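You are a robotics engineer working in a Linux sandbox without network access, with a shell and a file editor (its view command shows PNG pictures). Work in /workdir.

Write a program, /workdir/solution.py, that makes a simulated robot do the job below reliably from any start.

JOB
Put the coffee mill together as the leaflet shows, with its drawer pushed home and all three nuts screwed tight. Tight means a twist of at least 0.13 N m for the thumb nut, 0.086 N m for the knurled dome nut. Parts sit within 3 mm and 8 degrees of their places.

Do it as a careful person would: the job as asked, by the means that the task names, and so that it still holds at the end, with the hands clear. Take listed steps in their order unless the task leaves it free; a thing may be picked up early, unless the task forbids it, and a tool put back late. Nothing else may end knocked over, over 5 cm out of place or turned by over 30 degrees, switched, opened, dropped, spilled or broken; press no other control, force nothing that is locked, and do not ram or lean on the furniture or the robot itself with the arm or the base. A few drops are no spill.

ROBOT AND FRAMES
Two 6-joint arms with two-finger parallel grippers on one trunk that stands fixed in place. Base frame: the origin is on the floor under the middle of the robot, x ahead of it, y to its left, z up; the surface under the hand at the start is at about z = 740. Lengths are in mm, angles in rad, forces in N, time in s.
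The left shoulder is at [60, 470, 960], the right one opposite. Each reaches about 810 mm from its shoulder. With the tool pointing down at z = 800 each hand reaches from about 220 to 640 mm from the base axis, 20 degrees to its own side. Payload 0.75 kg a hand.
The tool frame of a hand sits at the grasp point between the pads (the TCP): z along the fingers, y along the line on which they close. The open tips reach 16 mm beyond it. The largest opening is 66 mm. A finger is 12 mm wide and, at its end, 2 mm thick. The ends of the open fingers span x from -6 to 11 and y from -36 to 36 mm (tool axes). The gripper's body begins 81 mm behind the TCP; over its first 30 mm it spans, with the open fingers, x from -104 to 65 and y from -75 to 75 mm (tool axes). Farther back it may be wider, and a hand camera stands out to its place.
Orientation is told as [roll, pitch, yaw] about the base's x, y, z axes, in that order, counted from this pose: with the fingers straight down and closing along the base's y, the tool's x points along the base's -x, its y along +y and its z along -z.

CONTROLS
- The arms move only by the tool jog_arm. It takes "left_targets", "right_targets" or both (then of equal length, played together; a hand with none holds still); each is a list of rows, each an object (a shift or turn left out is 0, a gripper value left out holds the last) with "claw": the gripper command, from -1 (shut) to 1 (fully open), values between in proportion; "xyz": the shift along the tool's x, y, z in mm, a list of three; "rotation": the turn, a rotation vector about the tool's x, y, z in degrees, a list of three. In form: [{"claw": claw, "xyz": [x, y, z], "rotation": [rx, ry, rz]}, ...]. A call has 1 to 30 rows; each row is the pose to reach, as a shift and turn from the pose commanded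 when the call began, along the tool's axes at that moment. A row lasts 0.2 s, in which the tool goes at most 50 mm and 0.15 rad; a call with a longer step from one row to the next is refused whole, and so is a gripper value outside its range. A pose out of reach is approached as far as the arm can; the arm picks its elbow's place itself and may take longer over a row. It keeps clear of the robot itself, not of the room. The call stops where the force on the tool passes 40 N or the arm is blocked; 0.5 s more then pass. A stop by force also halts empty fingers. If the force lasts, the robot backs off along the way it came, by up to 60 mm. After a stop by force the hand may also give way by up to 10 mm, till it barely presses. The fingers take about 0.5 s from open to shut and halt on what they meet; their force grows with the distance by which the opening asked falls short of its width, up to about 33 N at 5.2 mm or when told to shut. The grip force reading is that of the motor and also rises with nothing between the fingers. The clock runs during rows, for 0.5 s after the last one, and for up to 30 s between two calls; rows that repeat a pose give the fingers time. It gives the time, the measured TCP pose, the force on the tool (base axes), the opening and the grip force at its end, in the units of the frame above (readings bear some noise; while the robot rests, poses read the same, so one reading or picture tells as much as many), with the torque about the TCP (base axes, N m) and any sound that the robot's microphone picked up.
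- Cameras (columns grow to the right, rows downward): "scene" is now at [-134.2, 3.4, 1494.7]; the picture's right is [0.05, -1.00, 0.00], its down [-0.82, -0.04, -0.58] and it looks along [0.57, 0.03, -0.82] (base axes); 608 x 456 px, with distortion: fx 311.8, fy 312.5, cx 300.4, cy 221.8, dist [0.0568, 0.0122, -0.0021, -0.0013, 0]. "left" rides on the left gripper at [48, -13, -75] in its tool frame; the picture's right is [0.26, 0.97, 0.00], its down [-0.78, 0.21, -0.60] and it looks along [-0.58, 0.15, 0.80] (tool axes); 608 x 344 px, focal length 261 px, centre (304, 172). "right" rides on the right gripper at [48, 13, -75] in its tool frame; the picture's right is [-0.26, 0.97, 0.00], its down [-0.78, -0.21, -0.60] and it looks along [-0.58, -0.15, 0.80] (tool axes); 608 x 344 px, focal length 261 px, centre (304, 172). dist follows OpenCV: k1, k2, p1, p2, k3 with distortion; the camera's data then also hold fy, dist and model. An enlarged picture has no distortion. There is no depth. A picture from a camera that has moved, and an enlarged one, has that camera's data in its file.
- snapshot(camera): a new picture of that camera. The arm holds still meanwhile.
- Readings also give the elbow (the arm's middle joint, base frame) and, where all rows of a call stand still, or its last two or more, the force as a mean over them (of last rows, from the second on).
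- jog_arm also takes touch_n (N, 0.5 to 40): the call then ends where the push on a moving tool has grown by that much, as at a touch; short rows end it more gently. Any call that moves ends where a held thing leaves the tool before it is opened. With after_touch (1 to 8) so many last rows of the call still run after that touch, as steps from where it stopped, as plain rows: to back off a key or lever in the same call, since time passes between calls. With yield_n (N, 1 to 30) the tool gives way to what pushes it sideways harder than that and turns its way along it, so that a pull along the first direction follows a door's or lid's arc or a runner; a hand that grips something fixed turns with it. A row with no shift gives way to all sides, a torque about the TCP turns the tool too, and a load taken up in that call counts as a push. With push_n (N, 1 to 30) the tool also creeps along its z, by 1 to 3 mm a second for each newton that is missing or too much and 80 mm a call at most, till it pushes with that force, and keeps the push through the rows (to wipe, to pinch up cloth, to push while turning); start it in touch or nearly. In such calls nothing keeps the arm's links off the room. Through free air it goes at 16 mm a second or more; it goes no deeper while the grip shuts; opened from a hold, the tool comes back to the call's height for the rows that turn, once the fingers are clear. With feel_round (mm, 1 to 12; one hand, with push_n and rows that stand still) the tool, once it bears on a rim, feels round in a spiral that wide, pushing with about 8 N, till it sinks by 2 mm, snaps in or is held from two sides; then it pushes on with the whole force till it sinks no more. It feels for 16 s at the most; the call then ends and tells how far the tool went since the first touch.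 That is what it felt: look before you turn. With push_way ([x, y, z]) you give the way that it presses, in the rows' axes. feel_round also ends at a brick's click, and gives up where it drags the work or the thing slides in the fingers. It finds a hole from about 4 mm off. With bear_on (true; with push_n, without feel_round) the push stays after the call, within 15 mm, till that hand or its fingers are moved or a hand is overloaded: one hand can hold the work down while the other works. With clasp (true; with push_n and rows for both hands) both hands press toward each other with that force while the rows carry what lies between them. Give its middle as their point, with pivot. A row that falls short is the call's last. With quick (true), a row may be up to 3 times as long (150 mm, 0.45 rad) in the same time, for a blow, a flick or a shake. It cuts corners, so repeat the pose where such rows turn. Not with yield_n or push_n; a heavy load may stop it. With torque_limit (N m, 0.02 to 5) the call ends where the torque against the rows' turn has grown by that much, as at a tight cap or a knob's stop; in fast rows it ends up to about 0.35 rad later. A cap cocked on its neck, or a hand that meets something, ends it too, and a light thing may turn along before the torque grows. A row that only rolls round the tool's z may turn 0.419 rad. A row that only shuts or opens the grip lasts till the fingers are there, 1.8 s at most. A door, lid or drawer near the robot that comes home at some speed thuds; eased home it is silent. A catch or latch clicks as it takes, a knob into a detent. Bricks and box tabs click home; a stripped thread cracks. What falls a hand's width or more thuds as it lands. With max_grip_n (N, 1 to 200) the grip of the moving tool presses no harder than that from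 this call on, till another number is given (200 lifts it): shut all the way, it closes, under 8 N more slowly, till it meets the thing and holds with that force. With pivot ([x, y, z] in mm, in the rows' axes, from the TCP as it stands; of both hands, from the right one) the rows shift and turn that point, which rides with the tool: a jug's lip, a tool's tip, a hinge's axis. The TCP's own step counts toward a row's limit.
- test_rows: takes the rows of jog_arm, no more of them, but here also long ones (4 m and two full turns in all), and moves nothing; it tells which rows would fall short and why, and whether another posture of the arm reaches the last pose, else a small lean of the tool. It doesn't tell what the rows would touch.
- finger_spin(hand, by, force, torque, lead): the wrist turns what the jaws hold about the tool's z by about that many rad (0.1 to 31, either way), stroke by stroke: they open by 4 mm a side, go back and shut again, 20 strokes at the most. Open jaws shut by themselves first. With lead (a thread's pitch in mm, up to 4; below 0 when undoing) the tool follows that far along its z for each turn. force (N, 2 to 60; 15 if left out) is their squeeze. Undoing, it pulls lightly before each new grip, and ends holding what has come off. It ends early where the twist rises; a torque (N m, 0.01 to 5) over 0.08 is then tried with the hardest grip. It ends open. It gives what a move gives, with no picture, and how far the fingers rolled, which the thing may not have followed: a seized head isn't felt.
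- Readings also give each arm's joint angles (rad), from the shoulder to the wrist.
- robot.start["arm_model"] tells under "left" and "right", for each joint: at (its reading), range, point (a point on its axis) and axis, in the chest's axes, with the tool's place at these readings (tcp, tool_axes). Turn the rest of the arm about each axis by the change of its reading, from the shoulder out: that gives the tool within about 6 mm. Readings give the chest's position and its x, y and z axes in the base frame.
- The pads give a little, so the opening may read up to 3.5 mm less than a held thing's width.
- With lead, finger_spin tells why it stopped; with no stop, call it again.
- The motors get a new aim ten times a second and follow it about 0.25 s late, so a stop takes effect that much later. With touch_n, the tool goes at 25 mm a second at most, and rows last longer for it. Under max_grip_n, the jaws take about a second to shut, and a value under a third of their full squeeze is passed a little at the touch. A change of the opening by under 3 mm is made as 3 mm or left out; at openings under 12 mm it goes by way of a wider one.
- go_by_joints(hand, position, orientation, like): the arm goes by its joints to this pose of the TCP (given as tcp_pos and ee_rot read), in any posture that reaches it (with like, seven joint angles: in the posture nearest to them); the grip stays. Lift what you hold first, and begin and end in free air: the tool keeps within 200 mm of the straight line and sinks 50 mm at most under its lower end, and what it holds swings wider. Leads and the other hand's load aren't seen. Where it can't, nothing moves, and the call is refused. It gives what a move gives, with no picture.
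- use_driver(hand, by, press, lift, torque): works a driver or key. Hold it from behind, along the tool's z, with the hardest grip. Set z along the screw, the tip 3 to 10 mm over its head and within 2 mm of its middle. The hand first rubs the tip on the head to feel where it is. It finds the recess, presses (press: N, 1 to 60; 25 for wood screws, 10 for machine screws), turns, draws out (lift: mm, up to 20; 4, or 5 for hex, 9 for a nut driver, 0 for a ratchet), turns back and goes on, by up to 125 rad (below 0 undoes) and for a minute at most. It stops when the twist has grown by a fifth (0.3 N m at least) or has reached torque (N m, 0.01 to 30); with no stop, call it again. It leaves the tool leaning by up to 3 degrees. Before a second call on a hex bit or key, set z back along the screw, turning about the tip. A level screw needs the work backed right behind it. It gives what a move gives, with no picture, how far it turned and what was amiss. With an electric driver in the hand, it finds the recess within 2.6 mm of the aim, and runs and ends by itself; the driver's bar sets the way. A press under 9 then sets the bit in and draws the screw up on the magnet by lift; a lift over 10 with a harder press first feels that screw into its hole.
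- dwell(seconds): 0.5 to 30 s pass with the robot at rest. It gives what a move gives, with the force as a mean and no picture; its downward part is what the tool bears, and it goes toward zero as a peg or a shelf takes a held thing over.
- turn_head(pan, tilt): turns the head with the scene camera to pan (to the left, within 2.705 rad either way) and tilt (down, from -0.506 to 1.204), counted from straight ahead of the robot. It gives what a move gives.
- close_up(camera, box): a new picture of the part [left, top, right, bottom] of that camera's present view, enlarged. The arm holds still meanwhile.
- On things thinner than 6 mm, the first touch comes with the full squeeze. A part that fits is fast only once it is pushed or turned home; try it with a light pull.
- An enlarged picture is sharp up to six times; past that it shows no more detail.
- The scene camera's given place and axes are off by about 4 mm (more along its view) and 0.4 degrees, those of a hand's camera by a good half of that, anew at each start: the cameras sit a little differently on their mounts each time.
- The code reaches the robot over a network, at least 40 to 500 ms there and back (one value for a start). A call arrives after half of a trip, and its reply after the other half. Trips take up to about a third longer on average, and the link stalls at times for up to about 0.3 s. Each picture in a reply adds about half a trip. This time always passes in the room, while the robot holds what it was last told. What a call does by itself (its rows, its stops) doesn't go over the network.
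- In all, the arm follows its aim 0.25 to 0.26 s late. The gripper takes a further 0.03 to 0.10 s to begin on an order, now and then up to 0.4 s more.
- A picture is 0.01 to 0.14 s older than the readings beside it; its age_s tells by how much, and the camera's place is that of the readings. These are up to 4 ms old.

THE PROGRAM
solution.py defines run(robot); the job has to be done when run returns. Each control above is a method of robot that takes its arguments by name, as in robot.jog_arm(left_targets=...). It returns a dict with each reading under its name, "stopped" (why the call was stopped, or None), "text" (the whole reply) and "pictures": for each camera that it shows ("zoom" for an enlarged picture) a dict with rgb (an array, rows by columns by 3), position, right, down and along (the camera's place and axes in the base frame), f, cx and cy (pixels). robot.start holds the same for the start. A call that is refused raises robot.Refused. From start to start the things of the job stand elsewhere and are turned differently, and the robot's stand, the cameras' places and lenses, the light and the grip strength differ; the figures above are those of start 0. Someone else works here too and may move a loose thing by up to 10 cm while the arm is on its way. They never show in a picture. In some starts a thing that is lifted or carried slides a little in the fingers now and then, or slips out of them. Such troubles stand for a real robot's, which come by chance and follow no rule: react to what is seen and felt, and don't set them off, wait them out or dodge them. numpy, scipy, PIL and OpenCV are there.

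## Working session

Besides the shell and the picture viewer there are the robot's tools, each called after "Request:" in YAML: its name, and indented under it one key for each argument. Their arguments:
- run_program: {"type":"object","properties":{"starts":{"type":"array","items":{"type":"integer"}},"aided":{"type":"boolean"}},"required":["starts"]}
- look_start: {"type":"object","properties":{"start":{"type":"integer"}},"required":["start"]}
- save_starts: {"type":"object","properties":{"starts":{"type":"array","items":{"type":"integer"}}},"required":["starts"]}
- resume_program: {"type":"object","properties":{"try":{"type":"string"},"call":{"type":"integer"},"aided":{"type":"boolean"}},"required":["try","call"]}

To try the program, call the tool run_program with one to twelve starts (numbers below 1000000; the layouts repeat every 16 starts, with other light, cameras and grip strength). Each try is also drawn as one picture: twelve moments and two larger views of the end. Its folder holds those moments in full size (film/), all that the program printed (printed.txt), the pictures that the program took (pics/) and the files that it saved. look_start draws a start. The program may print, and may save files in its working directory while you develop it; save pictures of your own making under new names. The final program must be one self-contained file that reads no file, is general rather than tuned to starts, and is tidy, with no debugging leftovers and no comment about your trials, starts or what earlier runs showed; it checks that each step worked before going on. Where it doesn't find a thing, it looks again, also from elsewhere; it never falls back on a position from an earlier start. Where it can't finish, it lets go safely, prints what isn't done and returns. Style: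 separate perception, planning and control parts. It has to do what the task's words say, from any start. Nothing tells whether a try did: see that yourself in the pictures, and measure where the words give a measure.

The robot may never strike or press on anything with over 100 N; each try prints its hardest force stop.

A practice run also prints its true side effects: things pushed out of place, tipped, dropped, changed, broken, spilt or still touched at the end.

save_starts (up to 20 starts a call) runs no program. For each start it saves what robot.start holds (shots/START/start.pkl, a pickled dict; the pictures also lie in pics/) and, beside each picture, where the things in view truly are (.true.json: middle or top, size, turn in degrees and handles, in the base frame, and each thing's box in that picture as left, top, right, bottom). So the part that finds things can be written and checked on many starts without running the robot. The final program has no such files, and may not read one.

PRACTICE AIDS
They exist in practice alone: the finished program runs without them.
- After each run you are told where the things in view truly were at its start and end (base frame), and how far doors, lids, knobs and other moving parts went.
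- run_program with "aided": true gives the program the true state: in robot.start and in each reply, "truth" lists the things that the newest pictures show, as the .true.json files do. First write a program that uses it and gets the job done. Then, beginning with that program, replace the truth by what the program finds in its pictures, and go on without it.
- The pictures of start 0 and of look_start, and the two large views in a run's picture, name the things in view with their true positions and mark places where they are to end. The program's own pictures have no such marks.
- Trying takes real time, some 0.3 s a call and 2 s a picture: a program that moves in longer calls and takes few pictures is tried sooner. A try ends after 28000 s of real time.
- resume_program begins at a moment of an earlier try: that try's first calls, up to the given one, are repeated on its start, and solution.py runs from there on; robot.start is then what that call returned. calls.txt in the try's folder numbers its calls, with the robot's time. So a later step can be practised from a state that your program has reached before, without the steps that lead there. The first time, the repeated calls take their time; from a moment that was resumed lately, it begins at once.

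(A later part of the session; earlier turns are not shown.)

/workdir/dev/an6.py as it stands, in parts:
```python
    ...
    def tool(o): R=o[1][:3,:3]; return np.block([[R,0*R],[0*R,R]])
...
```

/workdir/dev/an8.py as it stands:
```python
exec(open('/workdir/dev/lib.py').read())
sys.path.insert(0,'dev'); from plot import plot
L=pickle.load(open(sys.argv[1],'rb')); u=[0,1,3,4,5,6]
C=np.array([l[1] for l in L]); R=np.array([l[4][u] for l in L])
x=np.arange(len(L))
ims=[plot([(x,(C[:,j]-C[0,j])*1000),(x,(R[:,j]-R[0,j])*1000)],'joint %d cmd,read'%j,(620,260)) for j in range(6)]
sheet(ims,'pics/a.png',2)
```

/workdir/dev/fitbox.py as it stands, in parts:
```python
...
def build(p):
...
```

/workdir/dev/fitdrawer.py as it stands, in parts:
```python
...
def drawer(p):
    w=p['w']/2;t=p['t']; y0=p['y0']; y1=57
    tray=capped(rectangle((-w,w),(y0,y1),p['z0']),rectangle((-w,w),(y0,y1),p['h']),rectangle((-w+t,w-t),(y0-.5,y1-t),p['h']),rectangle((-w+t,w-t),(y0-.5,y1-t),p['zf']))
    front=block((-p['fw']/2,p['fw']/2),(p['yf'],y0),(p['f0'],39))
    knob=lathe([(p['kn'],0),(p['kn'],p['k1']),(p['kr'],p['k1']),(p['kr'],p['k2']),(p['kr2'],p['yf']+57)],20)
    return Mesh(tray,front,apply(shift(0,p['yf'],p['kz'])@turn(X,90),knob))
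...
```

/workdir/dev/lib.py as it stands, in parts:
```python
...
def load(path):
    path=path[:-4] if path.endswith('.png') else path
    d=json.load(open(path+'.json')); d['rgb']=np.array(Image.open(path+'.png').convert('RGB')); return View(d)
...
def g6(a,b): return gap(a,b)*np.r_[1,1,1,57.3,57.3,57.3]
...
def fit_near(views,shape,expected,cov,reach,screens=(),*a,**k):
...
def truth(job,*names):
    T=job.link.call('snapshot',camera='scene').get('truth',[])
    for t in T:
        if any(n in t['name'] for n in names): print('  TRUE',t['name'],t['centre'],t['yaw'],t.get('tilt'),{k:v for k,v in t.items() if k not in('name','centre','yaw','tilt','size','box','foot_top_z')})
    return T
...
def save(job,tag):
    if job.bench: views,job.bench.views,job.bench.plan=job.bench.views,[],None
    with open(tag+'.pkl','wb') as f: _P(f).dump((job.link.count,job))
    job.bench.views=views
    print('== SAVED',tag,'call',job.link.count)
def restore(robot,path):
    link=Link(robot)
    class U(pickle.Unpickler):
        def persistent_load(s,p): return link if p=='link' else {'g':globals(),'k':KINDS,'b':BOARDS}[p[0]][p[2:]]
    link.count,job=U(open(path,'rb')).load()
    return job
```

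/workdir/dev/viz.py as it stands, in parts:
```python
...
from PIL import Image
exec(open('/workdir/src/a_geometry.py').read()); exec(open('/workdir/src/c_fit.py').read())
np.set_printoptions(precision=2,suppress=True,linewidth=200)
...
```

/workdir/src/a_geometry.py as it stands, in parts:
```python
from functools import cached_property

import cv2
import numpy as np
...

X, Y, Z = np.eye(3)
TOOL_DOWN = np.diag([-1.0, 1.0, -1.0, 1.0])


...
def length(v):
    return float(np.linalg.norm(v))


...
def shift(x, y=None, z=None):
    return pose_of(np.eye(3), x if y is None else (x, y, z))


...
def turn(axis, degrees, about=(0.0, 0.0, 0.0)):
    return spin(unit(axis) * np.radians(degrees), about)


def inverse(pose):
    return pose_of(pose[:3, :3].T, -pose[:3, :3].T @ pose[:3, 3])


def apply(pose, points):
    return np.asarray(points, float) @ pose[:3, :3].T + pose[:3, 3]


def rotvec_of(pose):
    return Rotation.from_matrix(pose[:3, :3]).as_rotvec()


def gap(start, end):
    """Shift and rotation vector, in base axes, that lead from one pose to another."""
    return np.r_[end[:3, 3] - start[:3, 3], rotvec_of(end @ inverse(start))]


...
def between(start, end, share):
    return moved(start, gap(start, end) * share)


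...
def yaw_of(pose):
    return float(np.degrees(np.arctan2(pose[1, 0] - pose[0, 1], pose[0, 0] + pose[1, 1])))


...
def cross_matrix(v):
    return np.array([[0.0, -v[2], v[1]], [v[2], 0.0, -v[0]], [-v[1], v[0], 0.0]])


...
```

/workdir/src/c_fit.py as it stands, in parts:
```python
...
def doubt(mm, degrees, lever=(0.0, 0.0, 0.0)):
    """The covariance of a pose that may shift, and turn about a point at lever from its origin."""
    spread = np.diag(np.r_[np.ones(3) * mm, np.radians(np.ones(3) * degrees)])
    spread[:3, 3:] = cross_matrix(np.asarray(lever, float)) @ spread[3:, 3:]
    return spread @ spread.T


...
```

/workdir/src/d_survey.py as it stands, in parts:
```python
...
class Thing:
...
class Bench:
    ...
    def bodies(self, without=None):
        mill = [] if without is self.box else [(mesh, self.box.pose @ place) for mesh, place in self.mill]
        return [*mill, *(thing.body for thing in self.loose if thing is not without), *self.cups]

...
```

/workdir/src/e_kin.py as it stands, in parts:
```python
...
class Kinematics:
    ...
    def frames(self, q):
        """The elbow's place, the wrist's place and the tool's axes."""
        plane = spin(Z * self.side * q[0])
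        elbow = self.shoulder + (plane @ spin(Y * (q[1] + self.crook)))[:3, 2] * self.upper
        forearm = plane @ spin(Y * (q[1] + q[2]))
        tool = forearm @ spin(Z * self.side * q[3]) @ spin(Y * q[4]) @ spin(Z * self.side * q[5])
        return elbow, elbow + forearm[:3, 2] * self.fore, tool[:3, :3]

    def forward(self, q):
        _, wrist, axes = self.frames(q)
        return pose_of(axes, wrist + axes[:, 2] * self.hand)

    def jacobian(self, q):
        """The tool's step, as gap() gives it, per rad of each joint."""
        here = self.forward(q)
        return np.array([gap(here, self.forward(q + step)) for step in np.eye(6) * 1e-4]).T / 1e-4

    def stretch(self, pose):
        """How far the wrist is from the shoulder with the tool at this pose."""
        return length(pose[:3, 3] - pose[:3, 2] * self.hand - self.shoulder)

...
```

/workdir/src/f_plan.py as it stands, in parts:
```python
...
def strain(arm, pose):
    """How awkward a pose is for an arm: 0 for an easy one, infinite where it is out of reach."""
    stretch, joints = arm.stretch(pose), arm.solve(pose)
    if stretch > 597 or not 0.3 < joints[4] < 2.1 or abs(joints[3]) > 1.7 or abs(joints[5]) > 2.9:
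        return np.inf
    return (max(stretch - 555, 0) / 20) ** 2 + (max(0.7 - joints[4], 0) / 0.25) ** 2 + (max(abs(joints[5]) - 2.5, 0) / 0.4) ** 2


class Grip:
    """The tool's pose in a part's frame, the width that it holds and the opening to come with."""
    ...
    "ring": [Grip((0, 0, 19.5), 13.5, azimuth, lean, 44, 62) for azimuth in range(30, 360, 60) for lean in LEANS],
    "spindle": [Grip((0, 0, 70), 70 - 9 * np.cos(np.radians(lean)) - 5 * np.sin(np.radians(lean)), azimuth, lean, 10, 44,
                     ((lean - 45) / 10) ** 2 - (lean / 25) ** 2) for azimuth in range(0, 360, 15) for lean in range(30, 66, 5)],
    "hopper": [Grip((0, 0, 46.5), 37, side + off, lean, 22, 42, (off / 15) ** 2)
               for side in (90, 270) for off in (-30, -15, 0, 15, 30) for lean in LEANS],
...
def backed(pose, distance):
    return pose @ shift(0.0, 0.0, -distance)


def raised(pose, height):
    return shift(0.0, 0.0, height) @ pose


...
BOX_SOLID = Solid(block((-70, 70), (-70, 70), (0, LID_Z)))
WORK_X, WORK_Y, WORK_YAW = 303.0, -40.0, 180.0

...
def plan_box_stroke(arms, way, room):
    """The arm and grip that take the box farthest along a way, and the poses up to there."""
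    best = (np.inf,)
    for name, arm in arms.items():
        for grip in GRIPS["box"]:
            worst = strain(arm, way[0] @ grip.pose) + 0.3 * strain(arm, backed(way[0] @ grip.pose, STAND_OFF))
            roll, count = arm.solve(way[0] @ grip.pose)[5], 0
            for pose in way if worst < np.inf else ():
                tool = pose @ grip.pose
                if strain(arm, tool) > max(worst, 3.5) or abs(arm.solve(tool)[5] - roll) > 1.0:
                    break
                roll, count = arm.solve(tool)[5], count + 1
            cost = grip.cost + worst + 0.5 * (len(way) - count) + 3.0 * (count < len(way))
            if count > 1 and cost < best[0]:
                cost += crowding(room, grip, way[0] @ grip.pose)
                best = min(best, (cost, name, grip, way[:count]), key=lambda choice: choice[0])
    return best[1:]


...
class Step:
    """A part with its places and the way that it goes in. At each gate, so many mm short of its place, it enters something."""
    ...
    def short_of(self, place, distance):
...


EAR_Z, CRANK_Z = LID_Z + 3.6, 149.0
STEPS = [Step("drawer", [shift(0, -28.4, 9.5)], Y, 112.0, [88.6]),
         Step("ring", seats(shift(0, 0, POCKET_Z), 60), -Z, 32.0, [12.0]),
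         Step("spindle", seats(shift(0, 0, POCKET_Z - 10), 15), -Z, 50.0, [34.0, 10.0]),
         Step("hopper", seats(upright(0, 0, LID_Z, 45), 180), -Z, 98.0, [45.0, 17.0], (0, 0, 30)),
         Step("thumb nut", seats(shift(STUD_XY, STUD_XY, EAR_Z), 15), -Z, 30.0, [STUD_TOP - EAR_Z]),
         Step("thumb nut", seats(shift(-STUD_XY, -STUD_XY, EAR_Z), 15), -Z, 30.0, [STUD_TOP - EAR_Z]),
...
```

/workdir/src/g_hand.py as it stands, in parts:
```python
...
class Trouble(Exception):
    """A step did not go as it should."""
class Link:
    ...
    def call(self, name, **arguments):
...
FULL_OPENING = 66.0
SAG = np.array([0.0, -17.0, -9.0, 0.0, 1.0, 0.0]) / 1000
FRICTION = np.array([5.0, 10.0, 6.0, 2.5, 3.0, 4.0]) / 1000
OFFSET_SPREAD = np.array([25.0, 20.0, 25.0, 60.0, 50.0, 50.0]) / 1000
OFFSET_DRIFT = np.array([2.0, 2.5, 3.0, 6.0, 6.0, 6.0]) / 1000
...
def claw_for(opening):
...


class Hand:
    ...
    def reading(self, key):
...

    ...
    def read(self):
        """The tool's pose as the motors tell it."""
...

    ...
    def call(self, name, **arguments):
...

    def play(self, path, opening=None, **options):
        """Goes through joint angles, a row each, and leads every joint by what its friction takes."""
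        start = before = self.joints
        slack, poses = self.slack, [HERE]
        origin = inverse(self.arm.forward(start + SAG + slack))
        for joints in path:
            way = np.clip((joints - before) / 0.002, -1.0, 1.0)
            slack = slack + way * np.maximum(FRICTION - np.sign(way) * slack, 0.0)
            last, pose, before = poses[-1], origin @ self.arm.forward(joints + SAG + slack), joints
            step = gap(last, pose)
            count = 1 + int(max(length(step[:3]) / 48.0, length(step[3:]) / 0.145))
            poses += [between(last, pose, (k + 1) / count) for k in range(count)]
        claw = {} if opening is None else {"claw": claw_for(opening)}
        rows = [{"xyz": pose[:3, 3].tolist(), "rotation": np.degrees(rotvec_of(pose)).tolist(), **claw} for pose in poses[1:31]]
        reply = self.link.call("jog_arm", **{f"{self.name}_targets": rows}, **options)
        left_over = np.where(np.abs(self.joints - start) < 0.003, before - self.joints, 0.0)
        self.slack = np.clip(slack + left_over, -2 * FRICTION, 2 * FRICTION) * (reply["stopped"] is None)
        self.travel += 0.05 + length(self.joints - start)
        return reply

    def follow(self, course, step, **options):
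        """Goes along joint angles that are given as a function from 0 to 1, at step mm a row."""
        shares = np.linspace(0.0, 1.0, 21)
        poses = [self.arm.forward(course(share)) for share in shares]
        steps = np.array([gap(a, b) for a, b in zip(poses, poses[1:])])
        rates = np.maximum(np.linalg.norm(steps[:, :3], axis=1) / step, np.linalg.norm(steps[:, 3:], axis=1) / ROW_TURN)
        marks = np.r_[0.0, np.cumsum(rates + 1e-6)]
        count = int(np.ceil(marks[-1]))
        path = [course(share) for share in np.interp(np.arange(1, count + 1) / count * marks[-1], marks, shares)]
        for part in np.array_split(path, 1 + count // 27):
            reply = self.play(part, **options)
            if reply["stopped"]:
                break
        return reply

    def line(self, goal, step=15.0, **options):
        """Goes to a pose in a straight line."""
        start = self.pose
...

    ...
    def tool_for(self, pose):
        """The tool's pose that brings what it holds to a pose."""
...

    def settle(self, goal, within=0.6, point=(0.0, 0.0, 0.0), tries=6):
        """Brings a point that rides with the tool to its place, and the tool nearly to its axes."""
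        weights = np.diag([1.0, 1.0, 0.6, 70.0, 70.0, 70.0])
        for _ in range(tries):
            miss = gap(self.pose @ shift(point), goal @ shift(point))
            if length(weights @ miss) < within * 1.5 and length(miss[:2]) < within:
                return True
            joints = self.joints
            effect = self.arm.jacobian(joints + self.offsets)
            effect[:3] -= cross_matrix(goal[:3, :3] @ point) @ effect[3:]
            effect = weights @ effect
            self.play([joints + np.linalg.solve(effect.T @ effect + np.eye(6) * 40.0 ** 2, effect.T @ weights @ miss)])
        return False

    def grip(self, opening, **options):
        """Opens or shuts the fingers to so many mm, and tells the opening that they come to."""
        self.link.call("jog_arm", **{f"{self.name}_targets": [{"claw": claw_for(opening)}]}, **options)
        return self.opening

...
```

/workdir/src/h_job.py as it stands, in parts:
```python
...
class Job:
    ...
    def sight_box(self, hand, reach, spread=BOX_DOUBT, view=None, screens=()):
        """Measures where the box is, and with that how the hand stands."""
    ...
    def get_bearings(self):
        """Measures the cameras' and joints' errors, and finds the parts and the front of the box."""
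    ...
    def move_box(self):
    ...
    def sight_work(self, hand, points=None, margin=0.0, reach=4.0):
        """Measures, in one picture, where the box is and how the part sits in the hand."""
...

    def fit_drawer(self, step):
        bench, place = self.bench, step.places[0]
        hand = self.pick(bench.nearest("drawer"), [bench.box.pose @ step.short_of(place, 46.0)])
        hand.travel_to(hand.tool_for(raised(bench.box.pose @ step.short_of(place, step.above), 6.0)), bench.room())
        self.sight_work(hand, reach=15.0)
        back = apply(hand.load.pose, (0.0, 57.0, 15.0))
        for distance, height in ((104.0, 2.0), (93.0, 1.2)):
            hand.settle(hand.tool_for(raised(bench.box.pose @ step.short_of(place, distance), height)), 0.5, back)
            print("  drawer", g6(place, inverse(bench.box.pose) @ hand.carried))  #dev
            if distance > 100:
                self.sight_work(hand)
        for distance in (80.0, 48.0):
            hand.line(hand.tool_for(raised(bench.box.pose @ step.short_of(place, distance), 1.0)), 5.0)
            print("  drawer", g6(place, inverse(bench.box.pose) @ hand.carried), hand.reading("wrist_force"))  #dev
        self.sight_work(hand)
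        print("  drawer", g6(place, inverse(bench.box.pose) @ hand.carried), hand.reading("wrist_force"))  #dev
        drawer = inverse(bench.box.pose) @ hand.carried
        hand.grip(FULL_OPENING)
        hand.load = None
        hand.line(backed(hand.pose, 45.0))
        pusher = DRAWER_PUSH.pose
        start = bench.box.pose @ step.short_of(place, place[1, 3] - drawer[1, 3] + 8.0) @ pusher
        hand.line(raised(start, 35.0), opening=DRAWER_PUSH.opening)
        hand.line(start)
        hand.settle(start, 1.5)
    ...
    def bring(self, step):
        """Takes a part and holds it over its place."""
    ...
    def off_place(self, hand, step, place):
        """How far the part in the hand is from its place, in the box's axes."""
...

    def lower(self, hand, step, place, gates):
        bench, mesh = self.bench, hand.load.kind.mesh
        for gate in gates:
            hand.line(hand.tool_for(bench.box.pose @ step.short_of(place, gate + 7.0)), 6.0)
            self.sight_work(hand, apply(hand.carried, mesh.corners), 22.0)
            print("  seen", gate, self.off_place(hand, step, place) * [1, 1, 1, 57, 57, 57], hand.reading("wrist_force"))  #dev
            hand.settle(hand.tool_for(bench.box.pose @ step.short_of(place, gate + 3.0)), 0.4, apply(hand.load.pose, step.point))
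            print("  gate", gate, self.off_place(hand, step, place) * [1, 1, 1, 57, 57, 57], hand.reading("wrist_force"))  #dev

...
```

Request:
resume_program:
  try: "012_start6"
  call: 104
  aided: true

```text
start 6: the program ran to its end; ended at 299 s after 93 calls; force stops 0; side effects: mill ring is still touched; picture: runs/014_start6/film.png
truly, at the start (base frame, mm): coffee mill box middle [520.0, 8.0, 791.0], turned -92.0 degrees; mill drawer middle [459.0, 285.0, 769.0], turned -27.0 degrees; ring burr middle [562.0, 181.0, 762.0], turned 32.0 degrees; burr spindle middle [626.0, 194.0, 804.0], turned -86.0 degrees; mill hopper middle [613.0, -192.0, 776.0], turned 100.0 degrees; mill crank middle [472.0, -266.0, 768.0], turned 86.0 degrees; thumb nut middle [521.0, -129.0, 758.0], turned 50.0 degrees; thumb nut middle [476.0, -138.0, 758.0], turned -129.0 degrees; knurled dome nut middle [401.0, -288.0, 750.0], turned 174.0 degrees; hopper board middle [545.0, -205.0, 745.0], turned -90.0 degrees; burr board middle [554.0, 235.0, 752.0], turned -86.0 degrees
truly, at the end (base frame, mm): coffee mill box middle [300.0, -37.0, 791.0], turned -179.0 degrees; ring burr middle [291.0, -31.0, 906.0], turned -59.0 degrees; mill hopper middle [613.0, -192.0, 776.0], turned 100.0 degrees; mill crank middle [472.0, -266.0, 768.0], turned 86.0 degrees; thumb nut middle [521.0, -129.0, 758.0], turned 50.0 degrees; thumb nut middle [476.0, -138.0, 758.0], turned -129.0 degrees; knurled dome nut middle [401.0, -288.0, 750.0], turned 174.0 degrees; hopper board middle [545.0, -205.0, 745.0], turned -90.0 degrees; burr board middle [554.0, 235.0, 752.0], turned -86.0 degrees
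```

```bash
cd /workdir; python3 dev/an8.py runs/014_start6/log.pkl
```

```text
(no output)
```

View /workdir/pics/a.png

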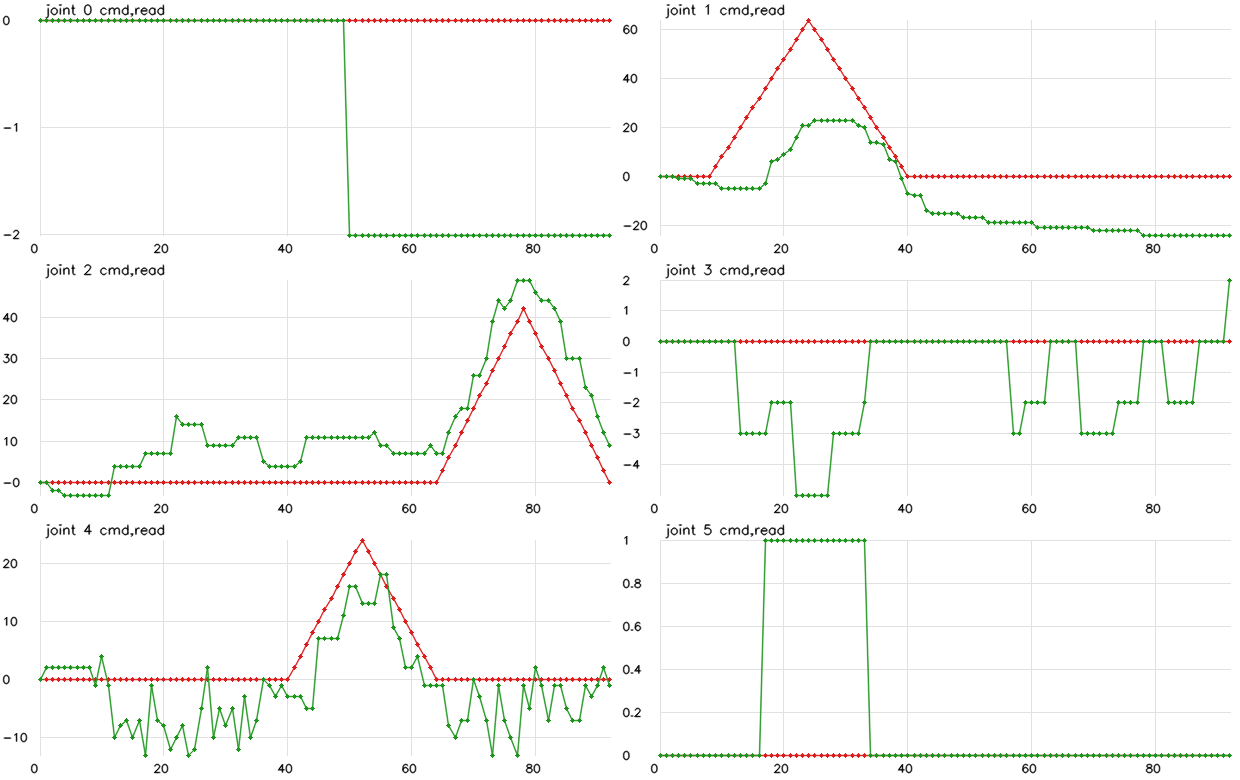

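```bash
cd /workdir; cat > solution.py <<'E'
exec(open('/workdir/dev/lib.py').read())
def run(robot):
    job=restore(robot,'/workdir/runs/011_start6/drawer.pkl')
    h=job.hands['left']; job.link.readings=robot.start
    h.line(raised(h.pose,60)@turn(Y,-20))
    cmd=[h.joints+SAG+h.slack]; log=[]; print(h.arm.stretch(h.pose),h.joints)
    def go(dq,n=1,hold=0,tag=''):
        o=inverse(h.arm.forward(cmd[0])); rows=[]
        for k in list(range(1,n+1))+[n]*hold:
            p=o@h.arm.forward(cmd[0]+dq*k/n); rows.append({'xyz':p[:3,3].tolist(),'rotation':np.degrees(rotvec_of(p)).tolist()})
        r=job.link.call('jog_arm',left_targets=rows); cmd[0]=cmd[0]+dq
        log.append((tag,cmd[0].copy(),h.joints,np.r_[h.reading('wrist_force'),h.reading('ft_torque')],h.reading('joint angles')))
    for i in range(3): go(np.zeros(6),1,tag='0')
    for j,d,n,rows in ((1,4,14,1),(1,4,14,6),(4,2,10,1),(2,3,12,1)):
        e=np.eye(6)[j]*d/1000
        for i in range(n): go(e,rows,tag='%d+'%j)
        for i in range(n): go(-e,rows,tag='%d-'%j)
    pickle.dump(log,open('log.pkl','wb'))
E
```

```text
(no output)
```

Request:
resume_program:
  try: "012_start6"
  call: 104
  aided: true

```text
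start 6: the program ran to its end; ended at 340 s after 104 calls; force stops 0; side effects: mill ring is still touched; picture: runs/015_start6/film.png
truly, at the start (base frame, mm): coffee mill box middle [520.0, 8.0, 791.0], turned -92.0 degrees; mill drawer middle [459.0, 285.0, 769.0], turned -27.0 degrees; ring burr middle [562.0, 181.0, 762.0], turned 32.0 degrees; burr spindle middle [626.0, 194.0, 804.0], turned -86.0 degrees; mill hopper middle [613.0, -192.0, 776.0], turned 100.0 degrees; mill crank middle [472.0, -266.0, 768.0], turned 86.0 degrees; thumb nut middle [521.0, -129.0, 758.0], turned 50.0 degrees; thumb nut middle [476.0, -138.0, 758.0], turned -129.0 degrees; knurled dome nut middle [401.0, -288.0, 750.0], turned 174.0 degrees; hopper board middle [545.0, -205.0, 745.0], turned -90.0 degrees; burr board middle [554.0, 235.0, 752.0], turned -86.0 degrees
truly, at the end (base frame, mm): coffee mill box middle [300.0, -37.0, 791.0], turned -179.0 degrees; ring burr middle [293.0, -40.0, 909.0], turned -58.0 degrees; mill hopper middle [613.0, -192.0, 776.0], turned 100.0 degrees; mill crank middle [472.0, -266.0, 768.0], turned 86.0 degrees; thumb nut middle [521.0, -129.0, 758.0], turned 50.0 degrees; thumb nut middle [476.0, -138.0, 758.0], turned -129.0 degrees; knurled dome nut middle [401.0, -288.0, 750.0], turned 174.0 degrees; hopper board middle [545.0, -205.0, 745.0], turned -90.0 degrees; burr board middle [554.0, 235.0, 752.0], turned -86.0 degrees
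496.02125923284467 [ 1.06  0.48  1.42  0.32  0.83 -0.7 ]
```

```bash
cd /workdir; python3 dev/an8.py runs/015_start6/log.pkl
```

```text
(no output)
```

View /workdir/pics/a.png

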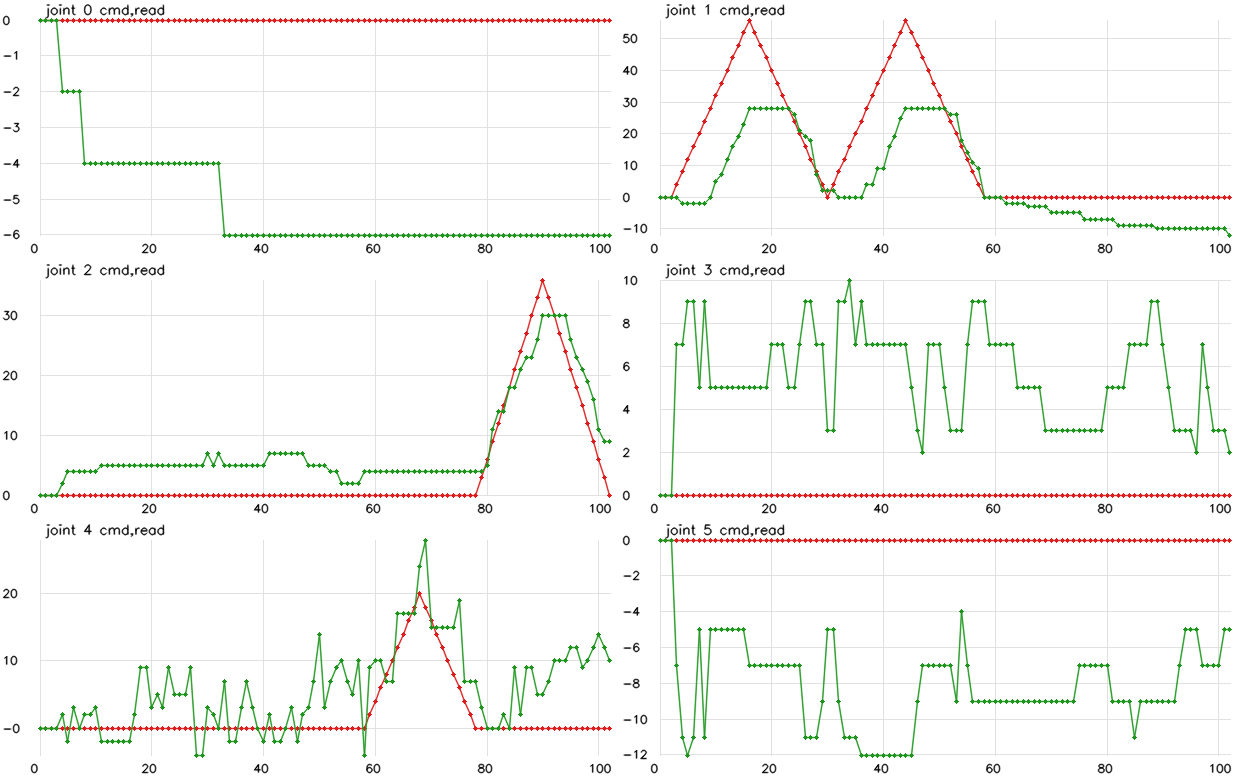

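```bash
cd /workdir
python3 - <<'E'
s=open('src/g_hand.py').read()
a=s.index('    def play(self'); b=s.index('    def follow(self')
s=s[:a]+'''    def friction(self, joints):
        """How far the command has to lead each of the three big joints before it moves."""
        reach = length((self.arm.frames(joints)[1] - self.arm.shoulder)[:2])
        return np.array([4.5, np.clip(0.065 * reach - 17.5, 8.0, 19.0), 6.0, 0.0, 0.0, 0.0]) / 1000

    def play(self, path, opening=None, **options):
        """Goes through joint angles, a row each. The big joints get a lead; the wrist's misses count half, as they scatter."""
        start = before = self.joints
        origin = inverse(self.arm.forward(start + SAG + self.slack))
        slack, poses = self.slack * BIG, [HERE]
        for joints in path:
            way = np.clip((joints - before) / 0.002, -1.0, 1.0)
            slack = slack + way * np.maximum(self.friction(joints) - np.sign(way) * slack, 0.0)
            last, pose, before = poses[-1], origin @ self.arm.forward(joints + SAG + slack), joints
            step = gap(last, pose)
            count = 1 + int(max(length(step[:3]) / 48.0, length(step[3:]) / 0.145))
            poses += [between(last, pose, (k + 1) / count) for k in range(count)]
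        claw = {} if opening is None else {"claw": claw_for(opening)}
        rows = [{"xyz": pose[:3, 3].tolist(), "rotation": np.degrees(rotvec_of(pose)).tolist(), **claw} for pose in poses[1:31]]
        reply = self.link.call("jog_arm", **{f"{self.name}_targets": rows}, **options)
        stuck = np.abs(self.joints - start) < 0.003
        slack = slack + (before - self.joints) * np.where(BIG, stuck, 0.5)
        self.slack = np.clip(slack, -MOST_SLACK, MOST_SLACK) * (reply["stopped"] is None)
        self.travel += 0.05 + length(self.joints - start)
        return reply

'''+s[b:]
a=s.index('    def settle(self'); b=s.index('    def grip(self')
s=s[:a]+'''    def miss(self, goal, point):
        return gap(self.pose @ shift(point), goal @ shift(point))

    def nudge(self, goal, point=ORIGIN, way=Z, **options):
        """One small move of a point that rides with the tool. It is most exact across a way, and spares the big joints."""
        joints = self.joints
        weights = np.eye(6) / 0.009
        weights[:3, :3] = np.eye(3) / 0.5 - np.outer(way, way) * (1 / 0.5 - 1 / 1.0)
        effect = self.arm.jacobian(joints + self.offsets)
        effect[:3] -= cross_matrix(goal[:3, :3] @ point) @ effect[3:]
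        effect, miss, choices = weights @ effect, weights @ self.miss(goal, point), []
        for free in product((False, True), repeat=3):
            used, step = np.r_[free, True, True, True], np.zeros(6)
            step[used] = np.linalg.lstsq(effect[:, used], miss, rcond=None)[0]
            turned_round = (step * self.slack < 0) & BIG
            choices.append((length(effect @ step - miss) ** 2 + 0.2 * sum(free) + 1.5 * turned_round.sum(), step))
        return self.play([joints + min(choices, key=lambda choice: choice[0])[1]], **options)

    def settle(self, goal, within=1.0, point=ORIGIN, way=Z, tries=5):
        """Brings a point that rides with the tool to its place, and the tool nearly to its axes."""
        for _ in range(tries):
            miss = self.miss(goal, point)
            along = miss[:3] @ way
            if max(length(miss[:3] - way * along), abs(along) * 0.6, length(miss[3:]) * 70.0) < within:
                break
            self.nudge(goal, point, way)

'''+s[b:]
s=s.replace("FRICTION = np.array([5.0, 10.0, 6.0, 2.5, 3.0, 4.0]) / 1000\n","BIG = np.array([True, True, True, False, False, False])\nMOST_SLACK = np.array([10.0, 30.0, 14.0, 6.0, 6.0, 6.0]) / 1000\n")
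open('src/g_hand.py','w').write(s)
s=open('src/a_geometry.py').read()
s=s.replace("from functools import cached_property\n","from functools import cached_property\nfrom itertools import product\n").replace("X, Y, Z = np.eye(3)\n","X, Y, Z = np.eye(3)\nORIGIN = np.zeros(3)\n")
open('src/a_geometry.py','w').write(s)
s=open('src/f_plan.py').read()
a=s.index('    "spindle": [Grip'); b=s.index('    "hopper": [Grip')
s=s[:a]+'''    "spindle": [Grip((0, 0, 49), 49 - 7 * np.cos(np.radians(lean)) - 5 * np.sin(np.radians(lean)), azimuth, lean, 10, 40)
                for azimuth in range(0, 360, 15) for lean in range(0, 36, 5)],
'''+s[b:]
open('src/f_plan.py','w').write(s)
E
cat > solution.py <<'E'
exec(open('/workdir/dev/lib.py').read())
def run(robot):
    job=restore(robot,'/workdir/runs/011_start6/drawer.pkl')
    step=STEPS[1]; bench=job.bench
    hand,place=job.bring(step); save(job,'over')
    pt=apply(hand.load.pose,step.point)
    goal=lambda d:hand.tool_for(bench.box.pose@step.short_of(place,d))
    def show(t): print(t,job.off_place(hand,step,place)*[1,1,1,57,57,57],hand.reading('wrist_force'),hand.slack*1000)
    for rep in range(4):
        hand.line(goal(26),6); show('line')
        for d in (23,20,17,14,11,8,5):
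            hand.nudge(goal(d),pt); show(d)
            if d==20: job.sight_work(hand, apply(hand.carried, RING.corners), 22.0); show('seen')
        hand.line(goal(34),6); show('up')
    hand.line(shift(2.5,1,0)@goal(20),6); hand.settle(shift(2.5,1,0)@goal(14),point=pt); show('off')
    r=job.link.call('jog_arm',left_targets=[{}]*2,push_n=8,feel_round=4,push_way=(hand.pose[:3,:3].T@-Z).tolist()); print(r['text']); show('felt')
E
```

```text
(no output)
```

Request:
resume_program:
  try: "011_start6"
  call: 87
  aided: true

```text
start 6: the program ran to its end; ended at 246 s after 54 calls; force stops 0; side effects: mill ring is still touched; picture: runs/016_start6/film.png
truly, at the start (base frame, mm): coffee mill box middle [520.0, 8.0, 791.0], turned -92.0 degrees; mill drawer middle [459.0, 285.0, 769.0], turned -27.0 degrees; ring burr middle [562.0, 181.0, 762.0], turned 32.0 degrees; burr spindle middle [626.0, 194.0, 804.0], turned -86.0 degrees; mill hopper middle [613.0, -192.0, 776.0], turned 100.0 degrees; mill crank middle [472.0, -266.0, 768.0], turned 86.0 degrees; thumb nut middle [521.0, -129.0, 758.0], turned 50.0 degrees; thumb nut middle [476.0, -138.0, 758.0], turned -129.0 degrees; knurled dome nut middle [401.0, -288.0, 750.0], turned 174.0 degrees; hopper board middle [545.0, -205.0, 745.0], turned -90.0 degrees; burr board middle [554.0, 235.0, 752.0], turned -86.0 degrees
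truly, at the end (base frame, mm): coffee mill box middle [297.0, -33.0, 791.0], turned -179.0 degrees; mill drawer middle [296.0, -3.0, 769.0], turned -179.0 degrees; ring burr middle [298.0, -32.0, 827.0], turned 1.0 degrees; burr spindle middle [626.0, 194.0, 804.0], turned -86.0 degrees; mill hopper middle [613.0, -192.0, 776.0], turned 100.0 degrees; mill crank middle [472.0, -266.0, 768.0], turned 86.0 degrees; thumb nut middle [521.0, -129.0, 758.0], turned 50.0 degrees; thumb nut middle [476.0, -138.0, 758.0], turned -129.0 degrees; knurled dome nut middle [401.0, -288.0, 750.0], turned 174.0 degrees; hopper board middle [545.0, -205.0, 745.0], turned -90.0 degrees; burr board middle [554.0, 235.0, 752.0], turned -86.0 degrees
-6.    -2.45   6.     1.98]
line [ 0.9   0.13 24.36 -0.29  0.04 -0.25] [0.1 0.1 2.4] [ 7.39 17.25  6.    1.14 -1.32  0.8 ]
23 [-0.04 -0.77 20.16 -0.47  0.28 -0.31] [ 1.7 -3.6  1.2] [ 7.5  17.25  6.    0.8   1.14  2.82]
20 [-0.01 -0.89 19.85 -0.5   0.23  0.09] [-0.9  2.4  0.7] [ 7.47 15.99  7.42  0.9  -2.49 -0.34]
  [12] box 0.76 n110 [-0.8  1.  -0.7  0.2  0.1  0.1]
  [13] ring 0.74 n290 [-0. -0.  0. -0.  0. -0.]
seen [-0.62 -0.26 20.6  -0.25  0.28  0.01] [-0.9  2.4  0.7] [ 7.47 15.99  7.42  0.9  -2.49 -0.34]
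17 [-0.67  1.05 19.52  0.17  0.42  0.2 ] [ 0.8 -1.3  1.9] [ 6.66 16.3   7.42  1.65 -2.5  -2.22]
14 [ 0.79 -1.77 12.61 -0.15  0.22  0.18] [-1.8  4.2  0.9] [ 6.6  21.96  7.42  0.28  3.66 -1.82]
11 [ 0.73 -0.76  8.92 -0.11  0.19  0.06] [-4.1  8.1 -0.3] [ 6.44 21.96  8.51 -0.65 -1.51 -0.17]
8 [ 1.07 -0.49  6.1  -0.34  0.14  0.03] [-5.6 12.5  0. ] [ 5.45 21.96  8.51 -0.62 -3.24  0.02]
5 [ 0.52  0.69  4.62  0.    0.26 -0.01] [ 2.3 -4.3  1.4] [ 5.68 20.52  8.51 -1.84  0.51  1.09]
up [-2.47  2.24 41.88  1.11  0.78  0.13] [ 0.8 -2.6 -5.9] [ -3.01 -17.27  -6.     3.39   5.87  -2.49]
off [-2.71 -1.56 12.84  0.09 -0.45  0.08] [ 0.  -1.1  2.5] [-4.65 17.27  6.    0.79 -2.88 -1.38]
  STOP 141 jog_arm stopped in row 2 (left hand): it sank and bears again, or is held from two sides; the commanded pose is now the measured one
time_s: 246.1
left_tcp_pos: [297.7, -31.2, 845.3]
left_ee_rot: [0.002, -0.176, -0.538]
left_wrist_force: [-1.5, 3.2, -0.7]
left_mean force: [0.17, -2.76, 8.17]
left_ft_torque: [-0.1, -0.1, -0.06]
left_gripper_width: 43.6
left_grip_force: 22.8
left_joint angles: [1.166, 0.73, 0.0, 1.189, -0.119, 1.086, 0.675]
left_elbow: [156.1, 246.0, 1143.9]
right_tcp_pos: [297.2, -460.2, 1081.0]
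right_ee_rot: [0.107, -0.026, -0.061]
right_wrist_force: [-0.3, -0.2, -0.4]
right_mean force: [0.24, 0.08, 0.1]
right_ft_torque: [-0.02, -0.04, 0.0]
right_gripper_width: 66.0
right_grip_force: 0.0
right_joint angles: [-0.047, -0.421, 0.0, 1.92, 0.106, 1.616, 0.017]
right_elbow: [-7.9, -467.0, 1257.8]
left joints allow a turn about the tool's z of: [3.665, -2.269]
the left tool went since the first touch: [-5.2, 4.7, -12.5]
chest position: [0.0, -0.2, 960.0]
chest axes: [[1.0, 0.0, 0.0], [0.0, 1.0, 0.0], [0.0, 0.0, 1.0]]
head pan, tilt: [-0.002, 0.848]
stopped in row 2 (left hand): it sank and bears again, or is held from two sides; the commanded pose is now the measured one
felt [ 2.08 -5.02  0.32  1.06 -0.37 -0.42] [-1.5  3.2 -0.7] [-4.65 17.27  6.    0.79 -2.88 -1.38]
```

```bash
cd /workdir; grep -v "^  \[" runs/016_start6/printed.txt | head -42 | cut -c1-150
```

```text
PICK ring left 10 5.0
  at grip [-0.29 -0.49 -0.11  0.08  0.13  0.15]
  opening 43.6 [-0.58  0.21 -1.21  0.03  0.07  0.14] 22.9
  held [-1.21 -0.15 -0.57  0.11 -0.21  0.18] 43.6
== SAVED over call 98
line [-4.75 -1.1  23.93 -0.15  0.1   0.21] [-6.1 13.6 -1.4] [-4.5  17.22 -6.    1.15 -0.2   1.72]
23 [ 1.34  1.63 24.03 -0.23  0.08 -0.35] [-4.6 10.9 -1. ] [ 4.5  17.29 -3.15  1.44 -0.03  0.76]
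20 [ 0.88  0.62 21.21 -0.63  0.39  0.08] [-3.  10.1 -1.5] [ 2.42 17.37 -4.08  0.62  0.11 -0.9 ]
seen [ 1.12  0.47 21.85 -0.38  0.25  0.23] [-3.  10.1 -1.5] [ 2.42 17.37 -4.08  0.62  0.11 -0.9 ]
17 [ 0.28  2.16 19.27 -0.03  0.17  0.17] [-1.5  2.4  1.7] [-7.91 17.41 -2.65  2.17  1.97 -3.65]
14 [-0.22 -0.75 12.88 -0.04 -0.15  0.16] [ 0.4 -2.2  2. ] [-7.91 18.36  6.   -1.09  2.27 -0.31]
11 [-0.31 -0.65 11.68 -0.04 -0.15  0.16] [-3.1  6.1  1.6] [-7.82 19.94  5.41  0.99 -1.18 -1.69]
8 [-0.   -0.33  6.68 -0.16 -0.35  0.16] [-1.4  0.8  1.4] [-7.58 19.94  6.09 -0.14 -0.36 -1.34]
5 [ 0.36 -0.79  4.78 -0.24 -0.49  0.05] [-1.6  4.6  0.3] [-7.06 17.94  9.79 -1.14 -3.83  0.41]
up [ 0.24  1.5  37.4   0.51 -0.02  0.18] [ 0.5 -1.5 -6.6] [  1.86 -17.32  -6.    -1.71   0.48  -1.27]
line [ 0.86  0.5  25.48  0.02 -0.06 -0.14] [0.9 0.3 1.1] [ 0.44 17.27  6.   -0.65  0.58  0.75]
23 [ 0.96  0.69 23.08  0.02 -0.06 -0.14] [ 0.6 -0.8  1.5] [ 0.13 17.31  3.53 -2.14  1.88  1.72]
20 [ 0.16 -0.02 18.87 -0.18  0.14 -0.26] [0.1 2.2 0.9] [ 0.19 17.31  6.   -0.44 -2.42  2.81]
seen [-0.82 -1.77 17.67 -0.45  0.24 -0.3 ] [0.1 2.2 0.9] [ 0.19 17.31  6.   -0.44 -2.42  2.81]
17 [-1.25 -1.89 15.56 -0.68  0.51 -0.12] [ 1.  -0.8  1. ] [-1.62 17.31  7.13  6.   -2.91 -1.32]
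14 [ 1.33 -0.39 14.08 -0.19  0.01 -0.18] [ 0.8 -3.1  1.1] [-6.72 18.28  7.13  0.65 -1.35  0.32]
11 [ 1.33  0.04 11.8   0.09  0.04 -0.21] [-1.1 -1.2  0.9] [-8.91 23.95  7.13  0.09  2.8   0.49]
8 [ 1.23  0.14 11.5   0.09  0.04 -0.21] [-5.9 13.3  3.8] [-10.    30.     7.7   -0.23  -2.99   1.18]
5 [-0.8   1.94 11.12  0.6   0.33 -0.14] [-3.   6.6  9.7] [-10.    30.     7.87   0.74   1.3    0.73]
up [-1.78  0.21 33.2   0.48 -0.07  0.62] [ 0.1 -2.4 -7.6] [-10.   -17.3   -6.    -1.53   5.53  -3.65]
line [ 5.7   2.75 23.78 -0.06 -0.2  -0.34] [-1.4  2.8  1. ] [ 4.5  17.3   6.   -1.26 -0.2  -1.85]
23 [-3.   -0.49 22.28 -0.06 -0.2   0.29] [-1.2  4.2  0.6] [-4.5  17.3  10.09 -1.71  0.01  1.3 ]
20 [ 2.1   1.44 20.68 -0.18  0.14 -0.29] [0.2 0.6 1.8] [ 4.5  16.96 10.09  1.81 -0.93 -0.63]
seen [ 3.58  2.22 21.17 -0.19 -0.23 -0.23] [0.2 0.6 1.8] [ 4.5  16.96 10.09  1.81 -0.93 -0.63]
17 [-1.18 -1.31 14.57 -0.35 -0.06 -0.07] [0.1 0.5 0.8] [-4.5  16.96 10.09  0.48  0.97  1.68]
14 [-0.92  0.37 14.49  0.2  -0.13 -0.03] [ 1.4 -2.6  1.1] [-4.13 18.49 10.09  1.14  2.11 -0.31]
11 [-0.69  0.51 12.4   0.3  -0.18 -0.05] [ 1.6 -3.5  2.3] [-3.95 23.02 10.09  0.8   3.22 -0.3 ]
8 [ 0.48 -1.27  7.49 -0.19 -0.76  0.2 ] [-3.6  5.6  0.7] [-2.35 23.02  9.21 -2.39 -2.26 -0.28]
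5 [ 0.4  -0.51  5.9  -0.06 -0.77  0.13] [-2.5  5.5  0.2] [-2.26 23.02 14.   -1.18 -6.   -0.64]
up [-2.29  4.01 44.16  1.72  0.41 -0.07] [ 4.1 -6.6 -6.3] [  7.39 -17.3   -6.    -2.45   6.     1.98]
line [ 0.9   0.13 24.36 -0.29  0.04 -0.25] [0.1 0.1 2.4] [ 7.39 17.25  6.    1.14 -1.32  0.8 ]
23 [-0.04 -0.77 20.16 -0.47  0.28 -0.31] [ 1.7 -3.6  1.2] [ 7.5  17.25  6.    0.8   1.14  2.82]
20 [-0.01 -0.89 19.85 -0.5   0.23  0.09] [-0.9  2.4  0.7] [ 7.47 15.99  7.42  0.9  -2.49 -0.34]
seen [-0.62 -0.26 20.6  -0.25  0.28  0.01] [-0.9  2.4  0.7] [ 7.47 15.99  7.42  0.9  -2.49 -0.34]
17 [-0.67  1.05 19.52  0.17  0.42  0.2 ] [ 0.8 -1.3  1.9] [ 6.66 16.3   7.42  1.65 -2.5  -2.22]
14 [ 0.79 -1.77 12.61 -0.15  0.22  0.18] [-1.8  4.2  0.9] [ 6.6  21.96  7.42  0.28  3.66 -1.82]
11 [ 0.73 -0.76  8.92 -0.11  0.19  0.06] [-4.1  8.1 -0.3] [ 6.44 21.96  8.51 -0.65 -1.51 -0.17]
```

```bash
cd /workdir; python3 - <<'E'
s=open('src/g_hand.py').read()
s=s.replace('''        stuck = np.abs(self.joints - start) < 0.003
        slack = slack + (before - self.joints) * np.where(BIG, stuck, 0.5)
''','''        slid = np.clip(np.abs(self.joints - start) / 0.08, 0.0, 1.0)
        slack = slack + (before - self.joints) * np.where(BIG, 1.0 - slid, 0.5)
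''')
s=s.replace("np.array([4.5, np.clip(0.065 * reach - 17.5, 8.0, 19.0), 6.0, 0.0, 0.0, 0.0])","np.array([3.5, np.clip(0.06 * reach - 16.0, 8.0, 18.0), 5.5, 0.0, 0.0, 0.0])")
s=s.replace("MOST_SLACK = np.array([10.0, 30.0, 14.0, 6.0, 6.0, 6.0]) / 1000","MOST_SLACK = np.array([20.0, 60.0, 40.0, 6.0, 6.0, 6.0]) / 1000")
s=s.replace("def play(self, path, opening=None, **options):","def play(self, path, opening=None, rows_each=1, **options):")
s=s.replace("count = 1 + int(max(length(step[:3]) / 48.0, length(step[3:]) / 0.145))","count = max(rows_each, 1 + int(max(length(step[:3]) / 48.0, length(step[3:]) / 0.145)))")
s=s.replace("return self.play([joints + min(choices, key=lambda choice: choice[0])[1]], **options)","return self.play([joints + min(choices, key=lambda choice: choice[0])[1]], rows_each=3, **options)")
s=s.replace("turned_round = (step * self.slack < 0) & BIG","turned_round = (step * self.slack < 0) * np.minimum(np.abs(self.slack) / 0.01, 1.0) * BIG")
open('src/g_hand.py','w').write(s)
s=open('src/f_plan.py').read()
s=s.replace('''    return (max(stretch - 555, 0) / 20) ** 2 + (max(0.7 - joints[4], 0) / 0.25) ** 2 + (max(abs(joints[5]) - 2.5, 0) / 0.4) ** 2
''','''    excess = np.array([(stretch - 500) / 60, (stretch - 560) / 20, (0.7 - joints[4]) / 0.25, (abs(joints[5]) - 2.5) / 0.4])
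    return float((np.maximum(excess, 0.0) ** 2).sum())
''')
s=s.replace("303.0, -40.0, 180.0","303.0, -80.0, 180.0").replace("max(worst, 3.5)","max(worst, 6.0)")
open('src/f_plan.py','w').write(s)
s=open('src/h_job.py').read()
a=s.index('    def lower(self'); 
s=s[:a]+'''    def aim(self, hand, step, place, distance):
        """The tool's pose that holds the part so far short of its place."""
        return hand.tool_for(self.bench.box.pose @ step.short_of(place, distance))

    def feed(self, hand, step, place, distance):
        """Moves the part a little, and tells how far it then is beside its way and short of its place."""
        hand.nudge(self.aim(hand, step, place, distance), apply(hand.load.pose, step.point), self.bench.box.pose[:3, :3] @ step.way)
        off = self.off_place(hand, step, place)[:3]
        print("  feed %.1f" % distance, self.off_place(hand, step, place) * [1, 1, 1, 57, 57, 57], hand.reading("wrist_force"))  #dev
        return length(off - step.way * (off @ step.way)), -off @ step.way

    def line_up(self, hand, step, place, gate):
        """Brings the part straight before a gate."""
        hand.line(self.aim(hand, step, place, gate + 12.0), 6.0)
        self.feed(hand, step, place, gate + 9.0)
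        self.sight_work(hand, apply(hand.carried, hand.load.kind.mesh.corners), 22.0)
        for distance in (6.5, 4.0, 3.0, 2.5, 2.5, 2.5):
            if self.feed(hand, step, place, gate + distance)[0] < 0.8 and distance < 5:
                break

    def enter(self, hand, step, place, gate):
        for _ in range(6):
            self.line_up(hand, step, place, gate)
            for depth in (1.0, 4.0, 5.5):
                if self.feed(hand, step, place, gate - depth)[1] < gate - 2.5:
                    return
        raise Trouble(f"the {step.name} does not go in")

    def fit_part(self, step):
        bench = self.bench
        hand, place = self.bring(step)
        for gate in step.gates:
            self.enter(hand, step, place, gate)
        hand.line(self.aim(hand, step, place, -1.5), 4.0)
        print("  down", self.off_place(hand, step, place) * [1, 1, 1, 57, 57, 57], hand.reading("wrist_force"))  #dev
        self.sight_work(hand, apply(hand.carried, hand.load.kind.mesh.corners), 22.0)
        print("  seen", self.off_place(hand, step, place) * [1, 1, 1, 57, 57, 57], hand.reading("wrist_force"))  #dev
        kind = hand.load.kind
        place = place @ turn(Z, yaw_of(inverse(bench.box.pose @ place) @ hand.carried) if kind.name == "spindle" else 0.0)
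        hand.grip(hand.opening + 14.0)
        hand.load = None
        hand.line(backed(hand.pose, 55.0))
        hand.grip(FULL_OPENING)
        view = self.sight_box(hand, 6.0, screens=[(kind.mesh, bench.box.pose @ place)])
        fit = fit_near([view], kind.shape, bench.box.pose @ place, doubt(2.0, 2.0), 5.0, bench.bodies(), (0.0,))
        bench.fitted.append(Thing(kind, place))
'''
a=s.index('        back = apply(hand.load.pose, (0.0, 57.0, 15.0))'); b=s.index('        drawer = inverse(bench.box.pose) @ hand.carried')
s=s[:a]+'''        for distance, height in ((106.0, 5.0), (101.0, 4.0), (97.0, 2.5), (94.0, 1.0), (92.0, 0.3), (89.0, 0.3), (85.0, 0.3)):
            self.feed(hand, step, raised(place, height), distance)
            if distance == 101.0:
                self.sight_work(hand)
        hand.line(self.aim(hand, step, raised(place, 1.0), 48.0), 5.0)
        self.sight_work(hand)
        print("  drawer", g6(place, inverse(bench.box.pose) @ hand.carried), hand.reading("wrist_force"))  #dev
'''+s[b:]
open('src/h_job.py','w').write(s)
s=open('src/f_plan.py').read()
s=s.replace('Step("drawer", [shift(0, -28.4, 9.5)], Y, 112.0, [88.6])','Step("drawer", [shift(0, -28.4, 9.5)], Y, 112.0, [88.6], (0, 57, 0))')
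s=s.replace('-Z, 50.0, [34.0, 10.0])','-Z, 50.0, [25.0, 10.0])')
open('src/f_plan.py','w').write(s)
E
cat > solution.py <<'E'
exec(open('/workdir/dev/lib.py').read())
def run(robot):
    job=Job(robot); job.get_bearings(); job.move_box(); save(job,'box')
    job.fit_drawer(STEPS[0]); save(job,'drawer')
    for k in (1,2,3):
        job.fit_part(STEPS[k])
        save(job,STEPS[k].name)
    truth(job,'')
E
```

```text
(no output)
```

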